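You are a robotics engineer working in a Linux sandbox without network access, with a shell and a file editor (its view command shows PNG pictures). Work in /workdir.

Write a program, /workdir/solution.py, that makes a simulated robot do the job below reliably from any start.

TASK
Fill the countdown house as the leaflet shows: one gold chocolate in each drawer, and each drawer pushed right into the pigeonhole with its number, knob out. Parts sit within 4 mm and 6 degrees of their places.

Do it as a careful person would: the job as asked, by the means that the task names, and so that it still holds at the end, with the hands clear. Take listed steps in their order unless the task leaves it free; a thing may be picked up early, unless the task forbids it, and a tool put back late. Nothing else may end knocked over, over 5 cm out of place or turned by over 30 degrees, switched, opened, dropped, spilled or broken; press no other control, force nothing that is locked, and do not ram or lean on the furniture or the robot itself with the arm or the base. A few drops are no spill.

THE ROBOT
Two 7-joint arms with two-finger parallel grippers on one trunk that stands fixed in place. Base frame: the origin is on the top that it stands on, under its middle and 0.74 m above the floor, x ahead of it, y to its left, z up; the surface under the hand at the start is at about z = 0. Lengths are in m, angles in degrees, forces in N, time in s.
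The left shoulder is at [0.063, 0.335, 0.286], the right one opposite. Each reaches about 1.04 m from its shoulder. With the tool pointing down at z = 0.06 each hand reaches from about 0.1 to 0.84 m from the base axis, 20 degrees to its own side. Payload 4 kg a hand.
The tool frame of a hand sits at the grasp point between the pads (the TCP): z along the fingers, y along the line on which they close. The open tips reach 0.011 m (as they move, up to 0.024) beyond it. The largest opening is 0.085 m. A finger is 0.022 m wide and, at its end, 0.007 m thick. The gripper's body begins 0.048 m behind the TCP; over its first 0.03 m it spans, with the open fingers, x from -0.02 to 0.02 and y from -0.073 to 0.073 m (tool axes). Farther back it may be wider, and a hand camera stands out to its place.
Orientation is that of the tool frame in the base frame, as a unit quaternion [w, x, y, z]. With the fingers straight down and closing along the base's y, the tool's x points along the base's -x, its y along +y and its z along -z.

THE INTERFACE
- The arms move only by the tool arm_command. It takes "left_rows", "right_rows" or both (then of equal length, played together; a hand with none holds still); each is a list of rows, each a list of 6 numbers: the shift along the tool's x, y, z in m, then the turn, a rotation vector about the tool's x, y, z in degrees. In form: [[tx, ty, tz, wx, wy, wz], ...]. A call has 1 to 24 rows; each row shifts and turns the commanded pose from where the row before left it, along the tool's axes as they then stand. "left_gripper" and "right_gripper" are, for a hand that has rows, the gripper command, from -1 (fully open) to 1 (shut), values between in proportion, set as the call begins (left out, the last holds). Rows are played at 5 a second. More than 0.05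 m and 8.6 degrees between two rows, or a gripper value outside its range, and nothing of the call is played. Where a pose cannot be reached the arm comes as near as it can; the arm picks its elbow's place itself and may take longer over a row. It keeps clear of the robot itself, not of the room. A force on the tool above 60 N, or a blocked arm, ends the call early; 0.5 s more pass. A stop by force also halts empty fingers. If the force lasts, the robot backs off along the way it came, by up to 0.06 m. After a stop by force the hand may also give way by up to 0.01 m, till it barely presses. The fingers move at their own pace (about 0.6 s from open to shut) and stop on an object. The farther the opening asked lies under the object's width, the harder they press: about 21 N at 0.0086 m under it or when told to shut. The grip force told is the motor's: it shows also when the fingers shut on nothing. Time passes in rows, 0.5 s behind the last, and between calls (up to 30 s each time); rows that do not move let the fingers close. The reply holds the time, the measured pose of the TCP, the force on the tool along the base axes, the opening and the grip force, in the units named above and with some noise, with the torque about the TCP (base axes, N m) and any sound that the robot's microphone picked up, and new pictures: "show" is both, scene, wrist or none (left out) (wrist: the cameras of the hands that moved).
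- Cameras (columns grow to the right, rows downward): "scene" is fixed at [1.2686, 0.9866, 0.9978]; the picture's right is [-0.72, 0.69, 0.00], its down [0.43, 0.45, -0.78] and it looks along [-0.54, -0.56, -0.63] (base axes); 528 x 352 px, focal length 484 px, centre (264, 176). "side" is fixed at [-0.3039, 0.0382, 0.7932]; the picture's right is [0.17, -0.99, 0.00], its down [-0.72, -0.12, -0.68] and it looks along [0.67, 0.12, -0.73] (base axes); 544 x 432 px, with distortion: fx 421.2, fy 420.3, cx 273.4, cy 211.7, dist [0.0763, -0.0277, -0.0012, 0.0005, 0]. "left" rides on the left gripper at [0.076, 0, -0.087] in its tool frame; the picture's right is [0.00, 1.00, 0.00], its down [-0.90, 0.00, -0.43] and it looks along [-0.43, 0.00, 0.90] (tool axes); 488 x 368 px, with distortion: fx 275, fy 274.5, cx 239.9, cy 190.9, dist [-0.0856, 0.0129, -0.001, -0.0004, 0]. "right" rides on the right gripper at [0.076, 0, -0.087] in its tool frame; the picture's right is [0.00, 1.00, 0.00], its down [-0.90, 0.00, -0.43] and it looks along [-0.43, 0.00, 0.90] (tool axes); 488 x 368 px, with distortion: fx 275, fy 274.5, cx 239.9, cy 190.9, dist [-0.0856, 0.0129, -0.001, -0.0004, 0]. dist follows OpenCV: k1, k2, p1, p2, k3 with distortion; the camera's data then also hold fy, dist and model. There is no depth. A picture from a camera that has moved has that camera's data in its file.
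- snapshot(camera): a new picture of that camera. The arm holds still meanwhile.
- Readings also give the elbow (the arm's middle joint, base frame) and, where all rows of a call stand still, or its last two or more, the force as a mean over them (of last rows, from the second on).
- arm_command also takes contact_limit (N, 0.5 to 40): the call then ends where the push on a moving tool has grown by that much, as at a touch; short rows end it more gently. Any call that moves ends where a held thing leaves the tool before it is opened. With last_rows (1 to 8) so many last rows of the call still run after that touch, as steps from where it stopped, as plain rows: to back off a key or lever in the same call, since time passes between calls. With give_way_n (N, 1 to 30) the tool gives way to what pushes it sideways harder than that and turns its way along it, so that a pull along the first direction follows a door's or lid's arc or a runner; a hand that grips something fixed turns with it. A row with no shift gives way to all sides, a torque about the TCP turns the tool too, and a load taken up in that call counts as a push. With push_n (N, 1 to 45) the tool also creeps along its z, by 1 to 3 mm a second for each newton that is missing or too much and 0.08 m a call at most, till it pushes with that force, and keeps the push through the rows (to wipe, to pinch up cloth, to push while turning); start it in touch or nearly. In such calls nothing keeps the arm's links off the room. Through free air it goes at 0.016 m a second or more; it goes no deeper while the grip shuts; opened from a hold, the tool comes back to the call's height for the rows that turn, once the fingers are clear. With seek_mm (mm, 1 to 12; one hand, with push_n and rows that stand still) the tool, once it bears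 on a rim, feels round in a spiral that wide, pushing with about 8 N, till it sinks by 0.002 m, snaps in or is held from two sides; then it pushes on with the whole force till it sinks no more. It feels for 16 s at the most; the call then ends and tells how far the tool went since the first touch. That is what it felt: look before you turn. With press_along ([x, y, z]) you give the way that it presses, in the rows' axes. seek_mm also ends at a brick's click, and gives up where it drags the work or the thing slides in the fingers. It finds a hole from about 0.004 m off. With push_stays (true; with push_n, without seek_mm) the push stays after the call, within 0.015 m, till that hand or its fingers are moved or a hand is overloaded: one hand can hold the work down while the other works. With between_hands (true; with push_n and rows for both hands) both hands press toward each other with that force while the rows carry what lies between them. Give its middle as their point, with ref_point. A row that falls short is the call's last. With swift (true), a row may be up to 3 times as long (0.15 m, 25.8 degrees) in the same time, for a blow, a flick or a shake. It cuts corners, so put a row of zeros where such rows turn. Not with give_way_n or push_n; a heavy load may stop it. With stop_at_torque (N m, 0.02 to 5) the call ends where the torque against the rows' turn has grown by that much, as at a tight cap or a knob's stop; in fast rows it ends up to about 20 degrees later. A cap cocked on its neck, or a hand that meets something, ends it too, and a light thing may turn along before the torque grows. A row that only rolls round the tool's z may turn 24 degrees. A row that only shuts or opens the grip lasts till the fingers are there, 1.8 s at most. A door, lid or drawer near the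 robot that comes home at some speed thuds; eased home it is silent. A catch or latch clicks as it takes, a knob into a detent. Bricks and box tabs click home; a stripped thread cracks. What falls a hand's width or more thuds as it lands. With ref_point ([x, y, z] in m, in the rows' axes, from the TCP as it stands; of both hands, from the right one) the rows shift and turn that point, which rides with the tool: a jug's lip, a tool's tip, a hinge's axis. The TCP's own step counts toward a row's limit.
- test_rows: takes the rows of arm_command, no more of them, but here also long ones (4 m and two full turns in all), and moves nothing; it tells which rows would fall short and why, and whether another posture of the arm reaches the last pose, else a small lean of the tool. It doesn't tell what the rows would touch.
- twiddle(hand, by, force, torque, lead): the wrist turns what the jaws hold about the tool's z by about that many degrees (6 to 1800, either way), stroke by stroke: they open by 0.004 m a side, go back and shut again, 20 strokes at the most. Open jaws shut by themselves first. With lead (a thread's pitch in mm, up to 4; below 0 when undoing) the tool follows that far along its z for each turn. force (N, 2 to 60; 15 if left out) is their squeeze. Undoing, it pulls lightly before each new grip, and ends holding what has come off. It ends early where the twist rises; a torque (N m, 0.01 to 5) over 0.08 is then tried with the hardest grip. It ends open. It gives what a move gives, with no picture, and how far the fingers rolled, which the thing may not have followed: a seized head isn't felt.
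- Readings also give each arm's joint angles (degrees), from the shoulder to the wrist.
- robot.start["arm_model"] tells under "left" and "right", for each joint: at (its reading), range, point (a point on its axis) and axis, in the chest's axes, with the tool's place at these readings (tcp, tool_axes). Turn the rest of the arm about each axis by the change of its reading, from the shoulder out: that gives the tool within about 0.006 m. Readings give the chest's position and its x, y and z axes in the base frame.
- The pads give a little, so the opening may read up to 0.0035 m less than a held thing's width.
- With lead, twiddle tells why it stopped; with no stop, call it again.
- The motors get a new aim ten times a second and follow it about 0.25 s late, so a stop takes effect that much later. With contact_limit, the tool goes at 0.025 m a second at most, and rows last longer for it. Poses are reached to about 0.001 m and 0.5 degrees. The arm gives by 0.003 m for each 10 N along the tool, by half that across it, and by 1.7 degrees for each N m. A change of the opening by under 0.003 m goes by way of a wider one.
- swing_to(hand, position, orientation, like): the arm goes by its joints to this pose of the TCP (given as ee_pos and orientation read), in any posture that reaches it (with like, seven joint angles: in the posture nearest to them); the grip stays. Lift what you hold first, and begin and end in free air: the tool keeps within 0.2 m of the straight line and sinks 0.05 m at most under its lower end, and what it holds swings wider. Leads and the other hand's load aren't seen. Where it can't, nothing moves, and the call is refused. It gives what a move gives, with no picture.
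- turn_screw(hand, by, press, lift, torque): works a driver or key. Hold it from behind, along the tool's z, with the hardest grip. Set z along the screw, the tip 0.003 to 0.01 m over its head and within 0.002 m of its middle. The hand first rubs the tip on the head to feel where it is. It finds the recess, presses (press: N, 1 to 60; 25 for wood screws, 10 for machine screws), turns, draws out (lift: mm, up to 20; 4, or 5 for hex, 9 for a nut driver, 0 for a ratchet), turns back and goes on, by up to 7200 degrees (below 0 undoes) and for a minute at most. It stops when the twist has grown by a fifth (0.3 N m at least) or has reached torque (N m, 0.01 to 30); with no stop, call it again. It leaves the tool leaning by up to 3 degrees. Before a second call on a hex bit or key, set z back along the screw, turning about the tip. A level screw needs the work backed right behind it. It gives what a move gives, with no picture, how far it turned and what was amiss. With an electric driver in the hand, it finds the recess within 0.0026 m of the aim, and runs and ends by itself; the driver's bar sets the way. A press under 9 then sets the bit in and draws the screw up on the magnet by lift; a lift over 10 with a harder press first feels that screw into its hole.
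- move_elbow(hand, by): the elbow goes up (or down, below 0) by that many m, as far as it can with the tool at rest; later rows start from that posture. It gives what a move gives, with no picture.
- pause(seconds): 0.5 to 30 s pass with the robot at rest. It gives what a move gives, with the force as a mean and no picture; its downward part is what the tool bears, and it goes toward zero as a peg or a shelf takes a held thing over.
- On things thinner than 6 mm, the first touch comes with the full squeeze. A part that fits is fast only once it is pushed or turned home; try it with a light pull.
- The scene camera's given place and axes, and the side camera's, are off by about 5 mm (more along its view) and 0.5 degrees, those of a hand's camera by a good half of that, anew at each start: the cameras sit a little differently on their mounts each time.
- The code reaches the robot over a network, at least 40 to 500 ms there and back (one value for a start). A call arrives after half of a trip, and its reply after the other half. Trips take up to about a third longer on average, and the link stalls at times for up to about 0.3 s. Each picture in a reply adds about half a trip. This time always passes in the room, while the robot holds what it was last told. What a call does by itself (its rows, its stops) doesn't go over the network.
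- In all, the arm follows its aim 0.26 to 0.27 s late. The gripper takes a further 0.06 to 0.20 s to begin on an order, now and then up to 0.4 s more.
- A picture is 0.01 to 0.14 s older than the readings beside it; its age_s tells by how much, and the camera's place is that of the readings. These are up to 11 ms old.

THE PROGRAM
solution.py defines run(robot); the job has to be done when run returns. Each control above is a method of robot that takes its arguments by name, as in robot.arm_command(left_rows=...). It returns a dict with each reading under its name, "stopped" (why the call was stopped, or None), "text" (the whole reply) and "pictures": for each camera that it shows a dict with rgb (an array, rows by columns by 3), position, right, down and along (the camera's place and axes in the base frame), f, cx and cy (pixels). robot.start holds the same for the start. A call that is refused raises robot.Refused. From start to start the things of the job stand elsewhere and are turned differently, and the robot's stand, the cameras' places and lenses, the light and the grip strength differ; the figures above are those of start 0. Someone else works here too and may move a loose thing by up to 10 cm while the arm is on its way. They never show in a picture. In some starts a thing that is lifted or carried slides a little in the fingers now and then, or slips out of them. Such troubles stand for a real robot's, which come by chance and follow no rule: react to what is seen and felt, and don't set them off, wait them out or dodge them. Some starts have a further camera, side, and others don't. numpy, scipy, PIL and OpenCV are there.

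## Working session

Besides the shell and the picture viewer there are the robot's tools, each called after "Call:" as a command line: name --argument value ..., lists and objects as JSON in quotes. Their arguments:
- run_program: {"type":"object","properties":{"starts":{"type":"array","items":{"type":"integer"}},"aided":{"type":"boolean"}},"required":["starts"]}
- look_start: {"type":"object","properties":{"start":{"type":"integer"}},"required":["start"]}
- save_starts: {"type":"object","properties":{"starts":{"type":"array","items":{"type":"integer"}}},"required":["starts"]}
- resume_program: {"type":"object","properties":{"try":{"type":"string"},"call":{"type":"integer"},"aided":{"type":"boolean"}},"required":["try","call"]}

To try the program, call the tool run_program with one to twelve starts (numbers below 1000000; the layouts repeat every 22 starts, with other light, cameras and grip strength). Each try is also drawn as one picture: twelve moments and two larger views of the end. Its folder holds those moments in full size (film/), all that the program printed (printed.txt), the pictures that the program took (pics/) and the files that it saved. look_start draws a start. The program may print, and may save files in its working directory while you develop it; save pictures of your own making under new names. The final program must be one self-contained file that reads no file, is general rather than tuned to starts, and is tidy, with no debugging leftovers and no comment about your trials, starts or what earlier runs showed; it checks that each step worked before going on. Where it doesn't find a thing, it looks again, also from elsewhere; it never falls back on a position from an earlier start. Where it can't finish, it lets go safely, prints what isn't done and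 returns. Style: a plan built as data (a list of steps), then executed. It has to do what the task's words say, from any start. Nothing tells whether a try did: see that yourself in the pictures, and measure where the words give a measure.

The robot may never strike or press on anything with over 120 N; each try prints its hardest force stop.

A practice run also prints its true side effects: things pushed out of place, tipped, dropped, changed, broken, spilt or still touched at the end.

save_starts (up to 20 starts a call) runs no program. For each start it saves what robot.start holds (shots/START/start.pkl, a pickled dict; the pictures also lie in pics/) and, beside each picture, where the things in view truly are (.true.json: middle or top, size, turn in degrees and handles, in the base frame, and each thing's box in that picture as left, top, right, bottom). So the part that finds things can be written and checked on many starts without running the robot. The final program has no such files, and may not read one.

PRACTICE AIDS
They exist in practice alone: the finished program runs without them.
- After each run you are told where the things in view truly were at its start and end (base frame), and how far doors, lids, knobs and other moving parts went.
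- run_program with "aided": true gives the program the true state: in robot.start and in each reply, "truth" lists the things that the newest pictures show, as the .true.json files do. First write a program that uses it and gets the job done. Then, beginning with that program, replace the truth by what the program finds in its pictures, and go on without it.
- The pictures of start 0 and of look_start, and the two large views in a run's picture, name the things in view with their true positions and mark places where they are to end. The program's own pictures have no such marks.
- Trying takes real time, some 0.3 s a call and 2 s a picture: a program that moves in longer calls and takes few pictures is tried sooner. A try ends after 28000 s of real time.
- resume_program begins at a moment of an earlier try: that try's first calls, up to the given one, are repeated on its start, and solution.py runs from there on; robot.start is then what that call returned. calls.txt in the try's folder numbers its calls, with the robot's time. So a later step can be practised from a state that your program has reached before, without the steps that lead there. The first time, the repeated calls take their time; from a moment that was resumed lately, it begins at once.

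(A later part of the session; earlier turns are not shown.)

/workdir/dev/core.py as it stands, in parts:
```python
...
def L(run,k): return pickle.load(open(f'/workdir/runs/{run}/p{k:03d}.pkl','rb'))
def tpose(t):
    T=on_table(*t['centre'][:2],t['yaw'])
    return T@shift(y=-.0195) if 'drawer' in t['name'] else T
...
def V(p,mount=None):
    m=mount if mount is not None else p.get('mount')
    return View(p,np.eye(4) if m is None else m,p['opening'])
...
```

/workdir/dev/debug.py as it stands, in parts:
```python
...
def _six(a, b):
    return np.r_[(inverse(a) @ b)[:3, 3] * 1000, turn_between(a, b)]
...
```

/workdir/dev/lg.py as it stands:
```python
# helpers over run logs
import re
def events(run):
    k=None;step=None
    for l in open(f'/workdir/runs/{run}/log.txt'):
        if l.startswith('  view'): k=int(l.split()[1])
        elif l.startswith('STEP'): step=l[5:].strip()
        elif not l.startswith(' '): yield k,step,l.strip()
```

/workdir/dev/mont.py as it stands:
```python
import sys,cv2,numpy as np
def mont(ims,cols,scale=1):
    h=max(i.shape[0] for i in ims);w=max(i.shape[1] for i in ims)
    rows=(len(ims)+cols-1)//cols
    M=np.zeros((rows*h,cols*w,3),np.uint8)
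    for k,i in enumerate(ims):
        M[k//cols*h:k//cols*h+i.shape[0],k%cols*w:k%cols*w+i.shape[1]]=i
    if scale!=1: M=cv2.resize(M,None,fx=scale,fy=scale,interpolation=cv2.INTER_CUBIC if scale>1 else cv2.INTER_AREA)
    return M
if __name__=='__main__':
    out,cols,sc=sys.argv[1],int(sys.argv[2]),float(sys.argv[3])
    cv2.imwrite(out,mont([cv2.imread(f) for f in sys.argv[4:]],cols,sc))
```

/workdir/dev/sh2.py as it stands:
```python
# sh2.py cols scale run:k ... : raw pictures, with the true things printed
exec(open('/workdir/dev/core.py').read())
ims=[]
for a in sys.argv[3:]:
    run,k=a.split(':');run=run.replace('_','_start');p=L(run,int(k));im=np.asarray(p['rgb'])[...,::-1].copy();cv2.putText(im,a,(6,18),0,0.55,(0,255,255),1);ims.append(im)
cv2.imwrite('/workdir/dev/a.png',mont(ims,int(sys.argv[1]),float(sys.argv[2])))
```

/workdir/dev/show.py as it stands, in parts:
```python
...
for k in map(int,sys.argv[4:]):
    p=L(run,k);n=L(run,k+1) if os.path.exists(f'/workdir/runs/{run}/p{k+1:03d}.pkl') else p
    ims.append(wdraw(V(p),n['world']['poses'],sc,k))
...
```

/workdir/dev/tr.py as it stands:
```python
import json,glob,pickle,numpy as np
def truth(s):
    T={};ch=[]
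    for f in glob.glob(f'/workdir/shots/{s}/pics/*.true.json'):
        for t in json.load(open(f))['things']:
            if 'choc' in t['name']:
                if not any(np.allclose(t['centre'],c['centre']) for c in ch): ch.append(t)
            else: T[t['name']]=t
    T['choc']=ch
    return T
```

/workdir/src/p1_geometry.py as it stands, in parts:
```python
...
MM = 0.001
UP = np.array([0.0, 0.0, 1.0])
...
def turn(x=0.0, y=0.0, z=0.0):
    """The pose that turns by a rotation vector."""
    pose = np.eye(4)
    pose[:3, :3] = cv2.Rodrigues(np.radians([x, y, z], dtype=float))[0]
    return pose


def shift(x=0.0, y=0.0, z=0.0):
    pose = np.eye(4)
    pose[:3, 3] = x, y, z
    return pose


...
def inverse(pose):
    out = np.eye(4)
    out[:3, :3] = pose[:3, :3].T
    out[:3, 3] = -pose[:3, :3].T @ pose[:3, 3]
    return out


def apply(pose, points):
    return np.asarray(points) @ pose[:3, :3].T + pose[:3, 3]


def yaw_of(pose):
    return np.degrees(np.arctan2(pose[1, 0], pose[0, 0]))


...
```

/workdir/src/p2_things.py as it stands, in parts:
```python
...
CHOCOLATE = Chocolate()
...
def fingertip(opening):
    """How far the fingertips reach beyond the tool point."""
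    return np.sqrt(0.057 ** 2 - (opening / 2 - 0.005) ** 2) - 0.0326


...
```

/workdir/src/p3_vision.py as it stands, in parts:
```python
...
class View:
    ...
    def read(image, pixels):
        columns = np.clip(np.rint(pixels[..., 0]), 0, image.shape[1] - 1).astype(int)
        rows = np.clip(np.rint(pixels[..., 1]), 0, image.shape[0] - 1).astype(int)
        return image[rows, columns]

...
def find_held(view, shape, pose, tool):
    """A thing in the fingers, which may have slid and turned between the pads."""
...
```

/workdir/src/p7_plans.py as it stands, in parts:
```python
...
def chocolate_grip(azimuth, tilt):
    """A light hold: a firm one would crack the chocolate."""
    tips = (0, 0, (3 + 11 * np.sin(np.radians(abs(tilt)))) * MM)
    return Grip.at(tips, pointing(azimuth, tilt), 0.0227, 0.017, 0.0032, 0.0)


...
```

View /workdir/dev/a.png

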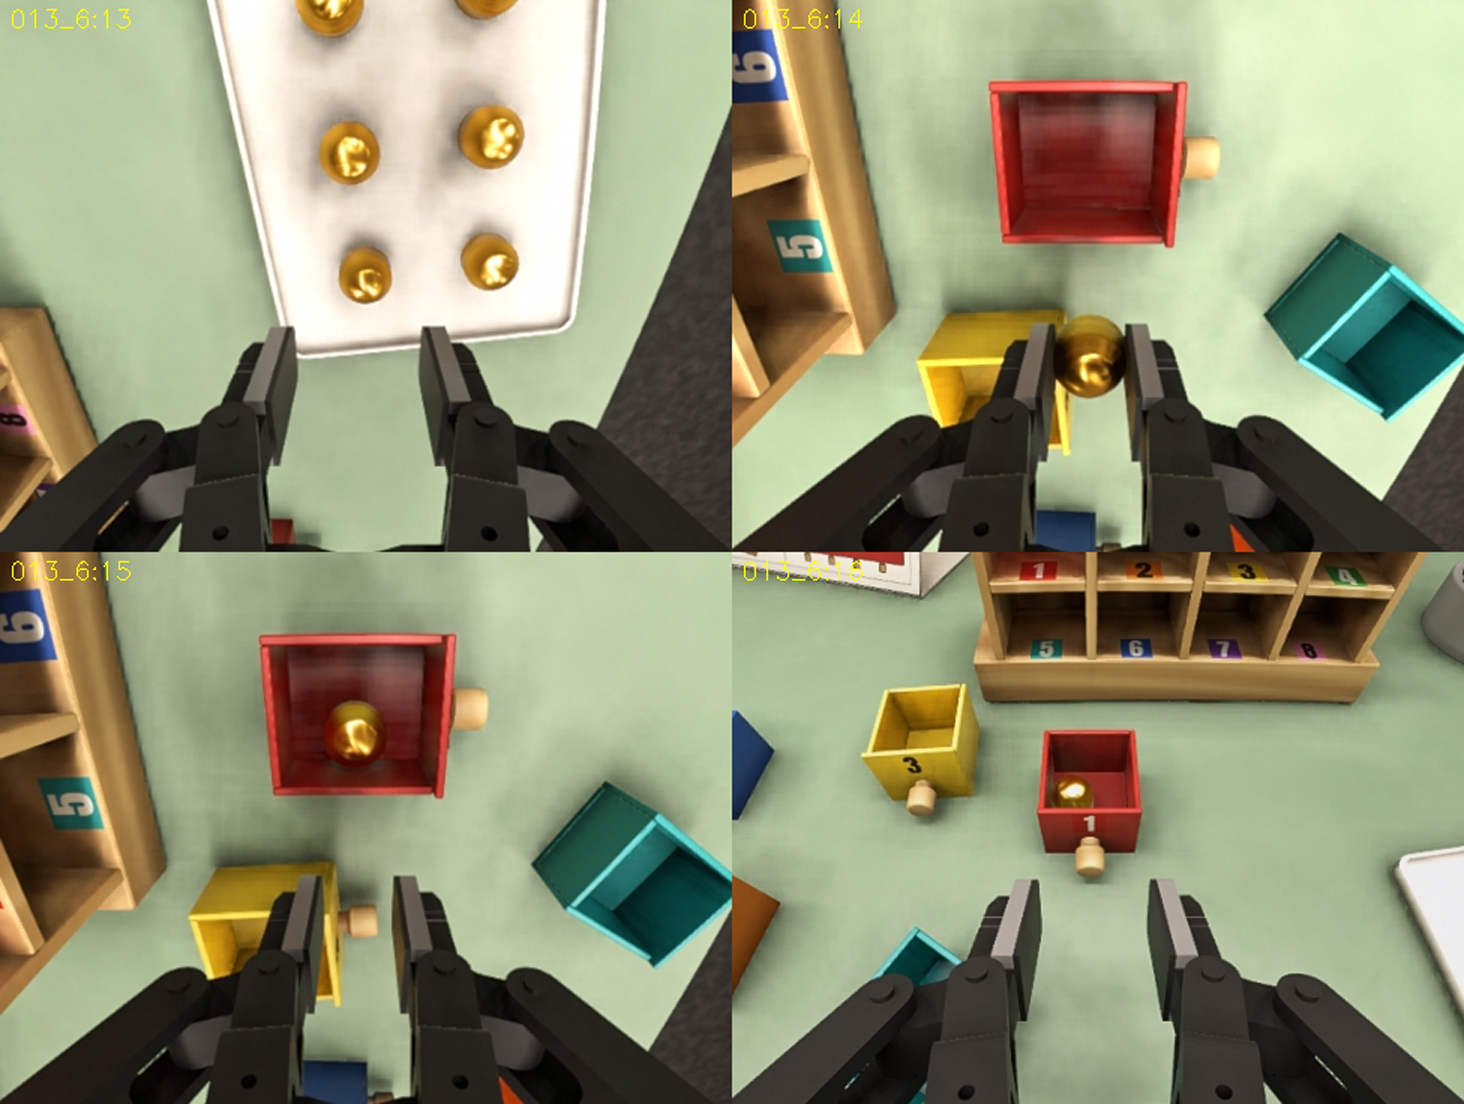

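```bash
cd /workdir; cat > dev/t18.py <<'E'
exec(open('/workdir/dev/core.py').read())
from lg import events
import re
for run in ['013_start1','013_start2','013_start3','013_start4','013_start6','013_start13','012_start2','012_start7','012_start9']:
    for k,step,l in events(run):
        if l.startswith('held'):
            p=L(run,k); nums=[float(x) for x in re.findall(r'-?\d+\.?\d*(?:e-?\d+)?',l)]
            six=np.array(nums[:6]); 
            tcp=p['tool'][:3,3]
            ts=[t for t in (p['truth'] or []) if np.linalg.norm(np.array(t['centre'])-tcp)<0.06 and t['centre'][2]>0.03 and 'house' not in t['name']]
            if np.abs(six[:3]).max()>2.5 or np.abs(six[3:]).max()>3 or nums[6]<0.75 or nums[8]<0.6 or any(t['tilt']>4 for t in ts):
                print(run,k,step[:28],six,np.round(nums[6:],2),[(t['name'][:6],t['tilt']) for t in ts])
E
OMP_NUM_THREADS=1 python dev/t18.py; for s in 1 2 3 4 6 13; do grep -B2 -A0 "held thing left" runs/013_start$s/log.txt | grep -v SETBACK | grep "held thing" | cut -c1-60; grep -c ^STEP runs/013_start$s/log.txt; done
```

```text
013_start1 10 have the red drawer at hand [ 0.2 -1.5  1.4 -4.9  0.1  0.2] [0.87 0.56 0.88] [('red li', 0)]
013_start1 38 put a chocolate into the yel [ 0.9  0.8 -4.8  0.  -0.   0. ] [1.  0.5 1. ] [('gold c', 0)]
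013_start2 25 put a chocolate into the ora [ 1.5 -3.8 -2.1 -0.  -0.   0. ] [0.89 0.5  0.67] [('gold c', 1)]
013_start2 28 slide the orange drawer into [-0.1  0.2  3.3  0.6 -0.1  0.6] [0.98 0.96 1.  ] [('orange', 1), ('gold c', 1)]
013_start2 37 slide the yellow drawer into [ 1.1  1.8 -0.9  0.5 -3.3 -0.9] [1.   0.95 1.  ] [('yellow', 5), ('gold c', 5)]
013_start2 73 slide the purple drawer into [-0.1  0.7  3.5  0.1  0.  -0.8] [1.   0.94 0.92] [('gold c', 0), ('purple', 0)]
013_start2 79 have the pink drawer at hand [  0.4  -9.7  28.  -28.4   0.2   0.2] [0.98 0.44 1.  ] [('pink l', 1)]
013_start2 82 have the pink drawer at hand [ -0.4 -10.7  25.2 -28.1  -0.1  -0.1] [1.   0.34 1.  ] [('pink l', 2)]
013_start2 86 have the pink drawer at hand [0.5 0.9 1.5 0.4 0.  0. ] [0.96 0.55 0.53] [('pink l', 0)]
013_start2 90 have the pink drawer at hand [  0.6 -13.6  24.6 -29.9   0.1   0.1] [0.96 0.34 1.  ] [('pink l', 1)]
013_start2 94 have the pink drawer at hand [-0.4  0.5  1.8 -0.5  0.2 -0.3] [1.   0.54 0.47] [('pink l', 0)]
013_start2 98 have the pink drawer at hand [-0.1  1.4  0.7 -0.  -0.4 -0.1] [0.94 0.56 0.53] [('pink l', 1)]
013_start2 102 have the pink drawer at hand [ -0.2 -10.2  27.8 -29.4  -0.1  -0.3] [1.   0.34 1.  ] [('pink l', 1)]
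013_start2 106 have the pink drawer at hand [ -0.2 -14.6  29.2 -30.6  -0.1  -0.3] [1.   0.28 1.  ] [('pink l', 0)]
013_start3 27 slide the orange drawer into [ 0.5  2.6 -1.5  0.5 -0.2  2. ] [1.   0.91 1.  ] [('orange', 0)]
013_start3 31 have the yellow drawer at ha [ 0.4 -0.7  1.   0.3  3.2  0.6] [1.   0.64 1.  ] [('yellow', 1)]
013_start3 34 put a chocolate into the yel [ 0.9 -0.1 -3.4 -0.   0.  -0. ] [1.   0.56 0.8 ] [('gold c', 1)]
013_start3 39 have the yellow drawer at ha [-0.3  0.7  4.   0.9  1.8  0.8] [1.  0.6 1. ] [('yellow', 1), ('gold c', 1)]
013_start3 61 put a chocolate into the tea [ 0.8 -1.2 -4.9 -0.   0.   0. ] [1.   0.5  0.89] [('gold c', 0)]
013_start3 64 slide the teal drawer into i [0.3 0.8 2.7 0.2 0.1 2.2] [1.   0.91 1.  ] [('gold c', 0), ('teal l', 0)]
013_start3 93 have the pink drawer at hand [ -0.1 -15.6  26.3 -29.3  -0.   -0.1] [1.   0.31 0.91] [('pink l', 0)]
013_start3 97 have the pink drawer at hand [  0.1 -15.3  26.7 -28.4   0.    0.1] [1.   0.42 1.  ] [('pink l', 0)]
013_start3 101 have the pink drawer at hand [ 0.2 -0.6  0.1 -0.3 -0.2  0.1] [1.   0.57 0.5 ] [('pink l', 1)]
013_start3 105 have the pink drawer at hand [ -0.2 -12.3  19.  -26.   -0.    0. ] [0.88 0.52 1.  ] [('pink l', 2)]
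013_start3 109 have the pink drawer at hand [-0.1 -0.5 -0.7 -0.5 -0.   0.1] [1.   0.57 0.5 ] [('pink l', 0)]
013_start3 113 have the pink drawer at hand [ -0.2 -16.1  28.2 -29.8  -0.1  -0.2] [1.   0.33 1.  ] [('pink l', 1)]
013_start4 13 slide the red drawer into it [ 0.2  2.7 -3.6  2.  -0.2 -0.6] [0.95 0.92 0.94] [('red li', 2), ('gold c', 2)]
013_start4 24 put a chocolate into the ora [  5.3 -12.5  -7.8   0.   -0.    0. ] [0.8  0.56 0.67] [('gold c', 1)]
013_start4 28 put a chocolate into the ora [-1.4  1.7  2.6 -0.  -0.  -0. ] [1.   0.42 0.5 ] [('gold c', 2)]
013_start4 39 have the yellow drawer at ha [ 0.  -0.2 -5.4  0.7  0.3  0.8] [1.   0.61 0.8 ] [('yellow', 1)]
013_start4 42 put a chocolate into the yel [-0.4 -1.3 -2.7 -0.   0.   0. ] [1.   0.58 0.7 ] []
013_start4 60 put a chocolate into the gre [ 0.5 -1.7 -2.6 -0.  -0.   0. ] [1.   0.53 0.7 ] [('gold c', 0)]
013_start4 73 put a chocolate into the tea [-2.6  0.5  0.7  0.   0.   0. ] [1.   0.47 0.89] [('gold c', 1)]
013_start4 83 have the blue drawer at hand [-0.4  3.2 -5.4  0.2  1.   0.3] [1.   0.66 0.92] [('blue l', 1)]
013_start4 100 have the purple drawer at ha [-2.7  1.5 -2.3  0.4  1.1  0.1] [0.78 0.71 0.83] [('purple', 1)]
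013_start4 112 have the pink drawer at hand [-0.4 -0.1 -0.   0.8  0.3  0.4] [0.89 0.56 0.33] [('pink l', 0)]
013_start4 116 have the pink drawer at hand [  0.3 -15.7  28.  -31.7   0.1   0.4] [1.   0.42 1.  ] [('pink l', 0)]
013_start6 51 have the teal drawer at hand [ 0.2 -6.4  0.1 -6.5 -0.  -0.1] [0.81 0.5  0.9 ] [('teal l', 1)]
013_start6 65 put a chocolate into the blu [-2.8  2.7 -0.  -0.  -0.   0. ] [1.   0.42 1.  ] [('gold c', 2)]
013_start6 82 have the pink drawer at hand [  0.1 -12.1  23.3 -27.3  -0.    0.3] [1.   0.34 0.92] [('pink l', 0)]
013_start6 86 have the pink drawer at hand [ 1.1 -1.   0.3 -0.5 -0.3 -0.3] [0.98 0.56 0.56] [('pink l', 0)]
013_start13 40 slide the yellow drawer into [ 0.6  6.2 -5.4  4.2 -1.2 -0.1] [0.73 0.95 1.  ] [('gold c', 0), ('yellow', 0)]
013_start13 92 slide the purple drawer into [-0.9  0.  -0.3 -0.5  3.1  1.4] [0.97 0.94 1.  ] [('purple', 4)]
013_start13 97 have the pink drawer at hand [  0.3 -13.9  19.4 -27.4  -0.   -0. ] [0.92 0.51 0.94] [('pink l', 1)]
56
    832.5s cpu 42 right 24 [ 566.7 -362.9   71.3] [ 34.  62.
38
    426.9s cpu 37 left 15 [265.7  95.8  94.4] [-32.  61. -52
    1107.4s cpu 65 right 19 [431.5 -35.4  94. ] [  40.   36.
44
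    877.2s cpu 62 right 7 [434.3 -73.9  56. ] [ 34.  38.   0
    1071.8s cpu 70 right 21 [ 529.3 -211.2   77.9] [  18.   
46
34
    962.1s cpu 76 right 5 [390.8  14.7  68.1] [ 19.  62. -14
    1072.7s cpu 82 right 21 [ 425.5 -440.    60.3] [-60.  58
42
```

```bash
cd /workdir; cat > dev/t18.py <<'E'
exec(open('/workdir/dev/core.py').read())
from lg import events
import re
out=[]
for run in ['013_start1','013_start2','013_start3','013_start4','013_start6','013_start13']:
    for k,step,l in events(run):
        if l.startswith('held') and step.startswith('put'):
            p=L(run,k); nums=[float(x) for x in re.findall(r'-?\d+\.?\d*(?:e-?\d+)?',l)]
            T=p['tool']; tilt=np.degrees(np.arcsin(np.clip(T[2,0],-1,1)))
            g=chocolate_grip(0,0); tips=apply(T,(0,0,fingertip(0.0227)))
            base=tips-UP*(3+11*np.sin(np.radians(abs(tilt))))*MM
            ts=[t for t in (p['truth'] or []) if np.linalg.norm(np.array(t['centre'])-base)<0.03 and 'choc' in t['name']]
            if not ts: continue
            fr=turn(z=yaw_of(T)); 
            tru=(np.array(ts[0]['centre'])-UP*0.0105-base)@fr[:3,:3]*1000
            e=shift(*base)@fr
            v=V(p); f=find_held(v,CHOCOLATE,e,T)
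            print(run,k,'tilt %.0f'%tilt,'true',tru,'fit',_six(e,f.pose)[:3],'%.2f'%f.support)
            out.append(np.r_[tru,_six(e,f.pose)[:3]-tru])
out=np.array(out);print(np.median(out,0),out.std(0))
E
OMP_NUM_THREADS=1 python dev/t18.py
```

```text
013_start1 13 tilt -0 true [-1.17  0.17 -0.83] fit [-2.01 -0.94 -0.82] 1.00
013_start1 27 tilt -0 true [-0.84  0.08 -1.14] fit [-1.74 -1.02 -1.25] 1.00
013_start1 34 tilt -0 true [1.75 0.24 2.17] fit [ 1.3  -0.8   0.91] 1.00
013_start1 38 tilt 0 true [ 0.98 -0.84 -3.13] fit [-0.01 -1.14 -4.59] 1.00
013_start1 48 tilt -0 true [ 0.24 -0.07  0.35] fit [-0.34 -0.89 -0.7 ] 1.00
013_start2 13 tilt 0 true [-1.59  0.34 -1.85] fit [-1.91  1.3  -1.81] 1.00
013_start2 25 tilt 0 true [-2.64 -0.36 -0.34] fit [-3.36  0.97 -1.18] 1.00
013_start2 34 tilt -0 true [-0.11 -0.34  1.27] fit [-0.87  1.03  0.98] 0.94
013_start2 46 tilt -0 true [0.7  0.11 0.58] fit [-0.05  0.86  0.43] 1.00
013_start2 53 tilt 0 true [-1.32 -0.46 -1.45] fit [-1.64  0.71 -2.27] 1.00
013_start2 60 tilt 0 true [-0.34 -0.72 -0.02] fit [0.03 0.79 0.08] 1.00
013_start2 70 tilt 0 true [ 0.88 -0.15 -1.35] fit [-0.07  1.07 -1.3 ] 1.00
013_start3 11 tilt 0 true [ 0.44  0.43 -0.62] fit [-0.26 -1.02 -1.45] 1.00
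013_start3 34 tilt 26 true [-0.43 -0.07 -0.67] fit [-0.69 -0.41 -3.02] 1.00
013_start3 54 tilt 26 true [ 0.73 -0.45  1.33] fit [ 1.23 -0.82 -0.14] 1.00
013_start3 61 tilt -0 true [-1.14 -0.58 -4.63] fit [-1.46  0.31 -5.  ] 1.00
013_start3 72 tilt 0 true [2.12 0.3  0.77] fit [ 0.58 -0.8  -0.65] 1.00
013_start3 82 tilt -0 true [ 1.12  0.9  -0.22] fit [ 0.07 -0.34 -0.73] 1.00
013_start3 119 tilt 0 true [ 0.13  0.4  -0.35] fit [-0.53 -0.83 -1.58] 1.00
013_start4 10 tilt 14 true [-1.41  0.06  0.17] fit [-2.36  0.83 -0.39] 1.00
013_start4 24 tilt -14 true [-1.08 -0.32  2.43] fit [-13.46   0.91  -7.51] 0.79
013_start4 28 tilt -14 true [ 3.35 -0.11  1.68] fit [-8.85  0.62 -8.49] 0.72
013_start4 32 tilt -14 true [ 1.31 -0.04 -0.41] fit [0.68 0.32 1.51] 0.94
013_start4 60 tilt 0 true [-0.73  0.06 -3.35] fit [-1.47  1.15 -2.67] 0.95
013_start4 73 tilt -0 true [ 2.55  0.18 -0.09] fit [2.47 0.98 0.76] 1.00
013_start4 86 tilt 0 true [1.32 0.2  0.85] fit [1.3  1.2  2.09] 1.00
013_start4 89 tilt 0 true [ 1.3  -0.34 -0.15] fit [0.44 1.15 0.17] 1.00
013_start4 103 tilt 0 true [-2.59  0.06 -2.24] fit [-2.07 -1.12 -1.85] 0.94
013_start4 123 tilt -0 true [-1.    0.33 -1.89] fit [-1.19  1.11 -0.79] 1.00
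013_start6 14 tilt 0 true [0.39 0.46 0.05] fit [-0.57 -0.92 -0.93] 0.94
013_start6 25 tilt -0 true [-1.06 -0.31  2.69] fit [-1.41 -1.09  1.14] 1.00
013_start6 32 tilt -0 true [-1.11 -0.03 -0.21] fit [-2.36 -1.1  -0.4 ] 1.00
013_start6 44 tilt -0 true [-1.72 -0.06 -1.33] fit [-2.45 -0.87 -2.41] 0.94
013_start6 54 tilt -0 true [-1.73 -0.06  0.87] fit [-1.61 -0.85  0.9 ] 0.94
013_start6 65 tilt 0 true [-1.48  0.62  0.27] fit [-4.58  0.38 -0.98] 1.00
013_start6 89 tilt -14 true [ 2.23 -0.08 -0.68] fit [-0.33  0.49 -0.1 ] 1.00
013_start13 14 tilt 0 true [0.23 0.26 0.39] fit [-1.29 -0.12 -0.92] 1.00
013_start13 28 tilt -0 true [-1.16  0.61  1.15] fit [-1.71 -0.21  0.67] 0.94
013_start13 37 tilt 0 true [ 0.09 -0.41  0.38] fit [-1.34 -0.6  -1.3 ] 1.00
013_start13 51 tilt -0 true [ 0.73 -0.33  0.68] fit [-0.16 -0.33  0.12] 1.00
013_start13 63 tilt 14 true [ 1.29 -0.02 -0.11] fit [ 0.08 -0.45 -1.64] 1.00
013_start13 76 tilt 0 true [-0.13 -0.61  0.46] fit [-1.19 -0.55 -0.6 ] 1.00
013_start13 86 tilt 14 true [-0.88 -0.66 -0.48] fit [-1.4  -0.5  -1.44] 1.00
[-0.11 -0.04 -0.11 -0.73 -0.18 -0.56] [1.37 0.38 1.46 2.52 0.94 2.2 ]
```

```bash
cd /workdir; OMP_NUM_THREADS=1 python dev/sh2.py 3 1.0 013_4:24 013_4:28 013_6:65 013_6:51 013_13:40 013_2:79
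```

```text
(no output)
```

View /workdir/dev/a.png

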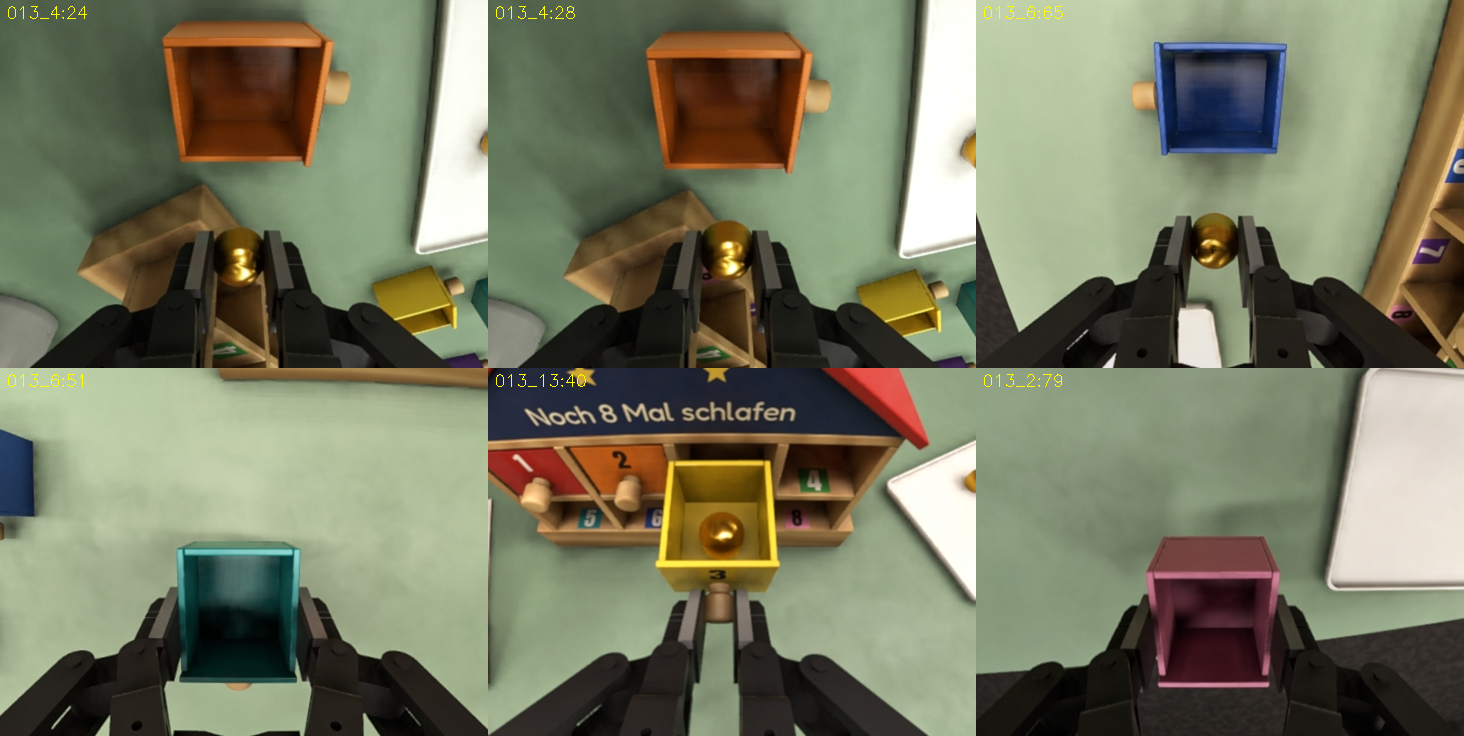

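```bash
cd /workdir; grep -B5 -A12 "was refused" runs/013_start3/log.txt | grep -v "err \[" | cut -c1-170; echo; grep -B14 -A14 "was refused" runs/013_start4/log.txt | grep -v "err \[" | cut -c1-170; echo; grep -B9 -A3 "fell short" runs/013_start4/log.txt | cut -c1-170
```

```text
STEP have the orange drawer at hand
STEP put a chocolate into the orange drawer
    260.3s cpu 27 right 7 [ 64.  173.2 339.5] [  60.   40.  -67.   64. -143.  -97.  -92.]  open 58.0 0N [0.5, 0.1, 0.0]  
    260.3s cpu 27 right swing [ 64.  173.2 339.5] [  60.   40.  -67.   64. -143.  -97.  -92.] [ -10.   26.  -72.  -20. -142. -179.   38.] open 58.0 0N [0.5, 0.1, 0.0]  
SETBACK a move was refused: it found no way there; nothing moved
  view 22 right
STEP put a chocolate into the orange drawer
    274.1s cpu 31 right swing [228.1  52.1 339.2] [  69.   14.    4.   84.   -1.   82. -132.] [-1. -0. -1.  0.  0. -0. -0.] open 58.0 0N [-0.4, -1.0, -0.6]  
    276.1s cpu 31 right 7 [199.1 121.6  92.4] [  64.   33.   -4.  110.  -16.   30. -120.]  open 39.9 0N [0.4, -0.8, 1.2]  
  view 23 right
    279.6s cpu 31 right 2 [192.9 136.4  32.9] [  63.   41.   -6.  110.  -18.   21. -117.]  open 39.9 0N [0.2, -0.3, 0.4]  
    280.8s cpu 31 right 2 [193.1 136.5  33.4] [  63.   41.   -6.  110.  -18.   21. -117.]  open 22.9 9N [-0.6, -0.1, 0.4]  
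    282.0s cpu 31 right 3 [192.1 136.   90.8] [  66.   34.   -2.  108.  -17.   30. -120.]  open 22.9 9N [0.6, -0.6, -1.1]  
    284.4s cpu 31 right 9 [ 44.1 212.6  80.9] [  91.   39.    5.   99.  -17.   31. -141.]  open 22.9 9N [0.6, 0.9, -0.2]  

    564.1s cpu 48 right 24 [ 585.7 -132.9   97.8] [ 39.  49.  35.  79. 151. -61.  62.]  open 50.1 20N [-0.5, -0.4, -1.2]  
    567.4s cpu 48 right 13 [ 752.8 -311.9   62.2] [ 10.  69.  33.  38. 149. -79.  74.]  open 50.1 20N [-0.6, -0.2, 0.4]  
    569.5s cpu 48 right 6 [ 754.9 -311.3   40.6] [ 11.  70.  33.  39. 148. -76.  74.]  open 50.1 20N [-0.4, 0.7, 0.1] stopped in row 6 (right hand): the force on the tool
    570.7s cpu 48 right 2 [ 754.8 -311.3   40.5] [ 11.  70.  33.  39. 148. -76.  74.]  open 57.9 0N [-0.5, 0.3, 0.1]  
    572.2s cpu 48 right 4 [ 754.3 -310.8  104.8] [ 10.  66.  34.  35. 149. -84.  73.]  open 57.9 0N [0.0, -0.9, -0.8]  
  view 53 right
    575.9s cpu 49 right 8 [ 613.  -316.8  340.3] [ 19.  37.  40.  53. 157. -96.  77.]  open 57.9 0N [0.3, 0.2, 1.2]  
  view 54 right
STEP have the green drawer at hand
    575.9s cpu 50 right swing [ 613.  -316.8  340.3] [ 19.  37.  40.  53. 157. -96.  77.] [  17.    3.   38.    1.  158. -189.  -77.] open 57.9 0N [0.3, 0.2, 1.2]  
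SETBACK a move was refused: it found no way there; nothing moved
  view 55 right
STEP have the green drawer at hand
    592.8s cpu 51 right swing [ 611.8 -318.4  339.6] [  0.  34.  -2.  53.   1.  93. 152.] [-1. -0. -3.  0.  2. -0. -1.] open 57.9 0N [0.3, 0.5, 0.1]  
    595.0s cpu 51 right 7 [ 752.9 -313.1  109.3] [  1.  66.  -0.  32.   0.  82. 153.]  open 67.8 0N [0.3, 0.7, 0.9]  
  view 56 right
    598.7s cpu 51 right 2 [ 752.2 -313.4   44.7] [  1.  68.  -1.  38.   1.  74. 154.]  open 67.8 0N [-0.3, -0.6, 0.5]  
    600.1s cpu 51 right 2 [ 752.7 -313.6   45.5] [  1.  68.  -1.  38.   1.  74. 154.]  open 56.8 16N [1.3, 0.1, 0.7]  
    601.4s cpu 51 right 3 [ 754.8 -313.8   98.7] [  1.  66.  -2.  32.   1.  82. 154.]  open 56.8 16N [-0.9, -0.3, -0.6]  
    605.4s cpu 51 right 17 [ 436.6 -101.   100.3] [ 33.  33.   2. 104.  -1.  43. 116.]  open 56.8 16N [-0.6, -0.3, -0.1]  
  view 57 right

  view 52 right
    547.8s cpu 48 right 2 [ 755.5 -310.5   40.2] [ 11.  71.  35.  38. 147. -77.  75.]  open 61.2 0N [0.2, -0.6, 0.8]  
          err [-1.8 -1.5  0.6  0.3 -0.1 -0.1] 4
    549.5s cpu 48 right 2 [ 755.7 -310.3   40.7] [ 11.  71.  35.  38. 147. -77.  75.]  open 50.1 20N [1.1, -0.3, 0.9]  
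    550.8s cpu 48 right 3 [ 754.4 -310.5   94.7] [ 10.  68.  36.  34. 147. -84.  73.]  open 50.1 19N [0.1, -0.9, -1.1]  
          err [-1.3 -0.5  2.1  0.   0.2  0.4] 
    556.2s cpu 48 right 24 [347.  117.9  97.9] [ 79.  46.  38.  86. 149. -58.  26.]  open 50.1 19N [0.8, -0.3, 0.0]  
    558.7s cpu 48 right 9 [214.8 259.9 100.4] [ 92.  55.  38.  67. 147. -68.   2.]  open 50.1 19N [-0.2, 0.0, 0.8]  
          err [ 5.1  3.3 -3.6 -0.2 -0.4 -0.5] 
SETBACK the right hand fell short of its aim
    564.1s cpu 48 right 24 [ 585.7 -132.9   97.8] [ 39.  49.  35.  79. 151. -61.  62.]  open 50.1 20N [-0.5, -0.4, -1.2]  
    567.4s cpu 48 right 13 [ 752.8 -311.9   62.2] [ 10.  69.  33.  38. 149. -79.  74.]  open 50.1 20N [-0.6, -0.2, 0.4]  
          err [ 2.   1.4 -2.8 -0.1  0.1  0.3] 
```

```bash
cd /workdir; grep -E "^(STEP|SETBACK|  view)" runs/013_start1/log.txt | awk '/view/{printf "%s ", $2; next}{print ""; printf "%s: ", substr($0,1,60)}' | sed -n 14,34p; python - <<'E'
exec(open('/workdir/dev/core.py').read())
for k in range(45,70):
    p=L('013_start1',k)
    print(k,np.round(p['tool'][:3,3],3),[(t['centre'],t['yaw'],t['tilt']) for t in p['truth'] or [] if 'choc' in t['name'] and t['tilt']>10])
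E
```

```text
STEP have the yellow drawer at hand: 
STEP put a chocolate into the yellow drawer: 33 34 35 
SETBACK no chocolate is seen in the yellow drawer: 36 
STEP put a chocolate into the yellow drawer: 37 38 39 
STEP slide the yellow drawer into its pigeonhole: 40 41 42 43 
STEP have the green drawer at hand: 44 45 46 
STEP have the green drawer at hand: 
STEP put a chocolate into the green drawer: 47 48 49 
STEP slide the green drawer into its pigeonhole: 50 51 52 53 
STEP have the teal drawer at hand: 
STEP put a chocolate into the teal drawer: 54 
SETBACK stopped in row 2 (right hand): the force on the tool: 55 
STEP put a chocolate into the teal drawer: 56 
SETBACK stopped in row 2 (right hand): the force on the tool: 57 
STEP put a chocolate into the teal drawer: 58 
SETBACK stopped in row 2 (right hand): the force on the tool: 59 
STEP put a chocolate into the teal drawer: 60 
SETBACK stopped in row 2 (right hand): the force on the tool: 61 
STEP put a chocolate into the teal drawer: 62 
SETBACK stopped in row 2 (right hand): the force on the tool: 63 
STEP put a chocolate into the teal drawer: 64 
45 [0.37 0.06 0.1 ] [([0.188, 0.18, 0.015], 2.0, 126)]
46 [0.33 0.03 0.1 ] [([0.188, 0.18, 0.015], 2.0, 126)]
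47 [0.25 0.23 0.09] [([0.188, 0.18, 0.015], 2.0, 126)]
48 [ 0.37 -0.01  0.08] [([0.188, 0.18, 0.015], 2.0, 126)]
49 [ 0.36 -0.01  0.08] [([0.188, 0.18, 0.015], 2.0, 126)]
50 [0.42 0.1  0.09] [([0.188, 0.18, 0.015], 2.0, 126)]
51 [0.29 0.03 0.12] [([0.188, 0.18, 0.015], 2.0, 126)]
52 [0.28 0.03 0.12] [([0.188, 0.18, 0.015], 2.0, 126)]
53 [0.27 0.02 0.15] [([0.188, 0.18, 0.015], 2.0, 126)]
54 [0.21 0.19 0.09] [([0.188, 0.18, 0.015], 2.0, 126)]
55 [0.21 0.19 0.34] [([0.188, 0.18, 0.015], 3.0, 126)]
56 [0.21 0.19 0.09] [([0.188, 0.18, 0.015], 3.0, 126)]
57 [0.21 0.19 0.34] [([0.188, 0.18, 0.015], 3.0, 126)]
58 [0.21 0.19 0.09] [([0.188, 0.18, 0.015], 3.0, 126)]
59 [0.21 0.19 0.34] [([0.188, 0.18, 0.015], 3.0, 126)]
60 [0.21 0.19 0.09] [([0.188, 0.18, 0.015], 3.0, 126)]
61 [0.21 0.19 0.34] [([0.188, 0.18, 0.015], 3.0, 126)]
62 [0.21 0.19 0.09] [([0.188, 0.18, 0.015], 3.0, 126)]
63 [0.21 0.19 0.34] [([0.188, 0.18, 0.015], 3.0, 126)]
64 [0.21 0.19 0.09] [([0.188, 0.18, 0.015], 3.0, 126)]
65 [0.21 0.19 0.34] [([0.188, 0.18, 0.015], 3.0, 126)]
66 [0.21 0.19 0.09] [([0.188, 0.18, 0.015], 3.0, 126)]
67 [0.21 0.19 0.34] [([0.188, 0.18, 0.015], 3.0, 126)]
68 [0.21 0.19 0.09] [([0.188, 0.18, 0.015], 3.0, 126)]
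69 [0.21 0.19 0.34] [([0.188, 0.18, 0.015], 3.0, 126)]
```

```bash
cd /workdir; OMP_NUM_THREADS=1 python dev/sh2.py 3 1.0 013_1:35 013_1:36 013_1:37 013_1:47 013_1:54 013_1:55;  grep -A12 "view 34 " runs/013_start1/log.txt | cut -c1-170
```

```text
  view 34 right
held [-0.4  1.5  0.8 -0.  -0.  -0. ] 1.0 0.5 0.875
    372.0s cpu 24 right 2 [449.6 -77.5  79.5] [ 33.  37.  -0. 101.   1.  42. 104.]  open 22.9 9N [0.1, 0.6, 0.3]  
          err [ 0.4  1.4 -0.3  0.  -0.3  0.1] 
    372.8s cpu 24 right 1 [449.1 -78.2  69.2] [ 32.  38.  -0. 101.   1.  41. 104.]  open 22.9 8N [0.8, -0.1, 0.2]  
          err [ 0.3  0.5  0.  -0.  -0.1  0.1] 
    374.8s cpu 24 right 7 [448.6 -77.7  39.1] [ 33.  41.   0. 103.  -1.  36. 106.]  open 22.9 8N [-0.2, -0.5, 0.2]  
          err [ 1.   0.6  2.1 -0.2  0.3  0.1] 2
release [   1.1   -0.7    9.9    0.3   -0.4 -137.3]
    376.0s cpu 24 right 2 [448.6 -77.8  39.1] [ 33.  41.   0. 103.  -1.  36. 106.]  open 25.3 0N [0.3, 1.0, 0.3]  
    377.2s cpu 24 right 2 [448.7 -77.7  39.2] [ 33.  41.   0. 103.  -1.  36. 106.]  open 22.7 1N [0.7, -0.1, 0.6]  
    379.1s cpu 24 right 7 [ 489.3 -116.5   79.7] [ 26.  38.  -0.  98.   0.  44. 111.]  open 22.7 1N [0.0, -0.5, -0.4]  
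          err [-0.3 -0.4 -0.5  0.1 -0.   0.1] 
```

View /workdir/dev/a.png

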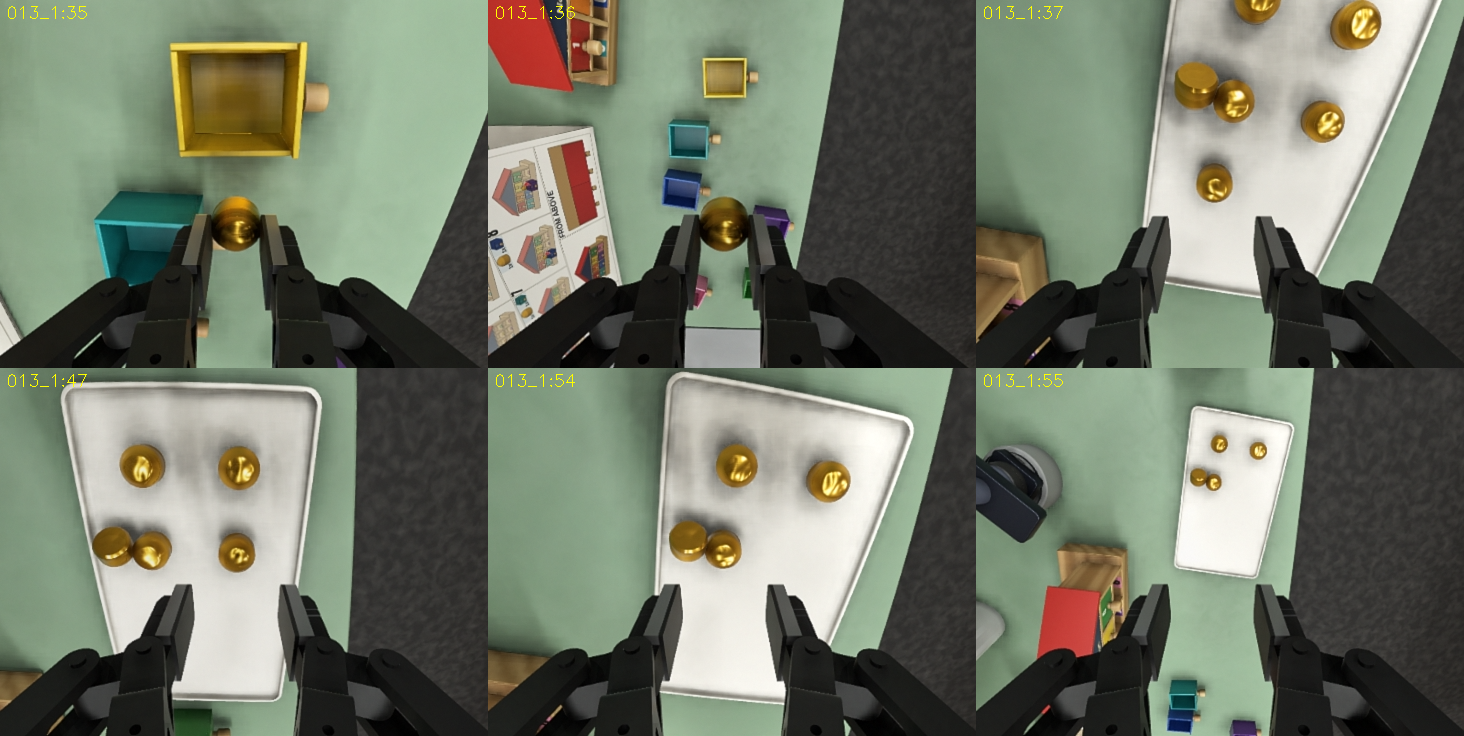

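```bash
cd /workdir; cat > dev/t19.py <<'E'
# true offset of the chocolate in its drawer at each view, printed when it changes
exec(open('/workdir/dev/core.py').read())
from lg import events
import os
errs=[]
for run in sys.argv[1:]:
    run=run.replace('_','_start');last={};ev={}
    for k,s,l in events(run):
        if l.startswith('SETBACK'): ev[k]=l[8:70]
    k=0
    while os.path.exists(f'/workdir/runs/{run}/p{k+1:03d}.pkl'):
        p=L(run,k);tr=p['truth'] or []
        for d in tr:
            if 'drawer' not in d['name'] or d['centre'][2]>0.03: continue
            T=tpose(d);c=d['name'].split()[0]
            for t in tr:
                if 'choc' in t['name']:
                    o=apply(inverse(T),t['centre'])*1000-(0,28.5,0)
                    if np.abs(o[:2]).max()<16 and o[2]<25:
                        if c not in last or np.abs(o-last[c]).max()>2:
                            w=L(run,k+1)['world']['filled'].get(c)
                            w=None if w is None else w[:2,3]*1000-(0,28.5)
                            if np.linalg.norm(o[:2])>2.5 or c in last or t['tilt']: print(run,k,c,o,t['tilt'],'seen',w,ev.get(k-1,''),ev.get(k-2,''))
                            if w is not None and c not in last:
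                                s=np.sign(T[:3,0]@p['tool'][:3,0]);errs.append(np.r_[(w-o[:2])*s,o[:2]*s])
                            last[c]=o
        k+=1
errs=np.array(errs);print(len(errs),'err (tool x, y), offset',errs.mean(0),errs.std(0))
E
OMP_NUM_THREADS=1 python dev/t19.py 013_1 013_2 013_3 013_4 013_6 013_13 012_2 012_7 012_9 011_2 011_6
```

```text
013_start2 71 purple [ 2.86  0.04 15.  ] 0 seen [ 2. -0.]  
013_start3 37 yellow [ 1.74 12.95 19.  ] 0 seen [ 0.5 13. ] stopped in row 11 (left hand): the held thing left the tool; t 
013_start3 40 yellow [ 0.    9.87 15.  ] 0 seen [ 0.5 10. ]  
013_start3 73 blue [-3.01  3.65 15.  ] 0 seen [-3.   3.5]  
013_start4 11 red [ 3.21  0.31 15.  ] 0 seen [ 3. -0.]  
013_start4 87 blue [ 2.31 -1.54 15.  ] 0 seen None stopped in row 3 (right hand): the held thing left the tool; t 
013_start6 15 red [-9.94  0.91 15.  ] 0 seen [-10.    0.5]  
013_start13 87 purple [ 2.19  1.59 15.  ] 0 seen [1.5 1. ]  
013_start13 89 purple [ 1.69 13.74 15.  ] 0 seen [ 1. 13.] stopped in row 5 (right hand): the held thing left the tool; t 
012_start2 3 teal [ 0.4  -0.06 16.  ] 2 seen None  
012_start2 9 blue [-0.81 -0.49 23.  ] 3 seen None  
012_start2 10 blue [-0.81 -0.49 15.  ] 0 seen None  
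012_start2 12 blue [ 6.61  6.79 18.  ] 93 seen None  
012_start7 0 yellow [ 0.06  0.22 15.  ] 1 seen None  
012_start7 9 blue [ 0.07 -0.4  20.  ] 1 seen None  
012_start7 10 blue [ 0.07 -0.4  15.  ] 0 seen None  
012_start7 12 purple [-0.44 -0.53 16.  ] 8 seen None  
012_start9 0 yellow [-2.92 -0.26 15.  ] 1 seen None  
012_start9 6 yellow [-9.73  3.26 19.  ] 0 seen None  
012_start9 9 blue [ 1.89  0.67 24.  ] 1 seen None  
012_start9 10 blue [ 2.7   0.09 15.  ] 1 seen None  
38 err (tool x, y), offset [-0.07 -0.22  0.36  0.33] [0.46 0.4  2.13 0.82]
```

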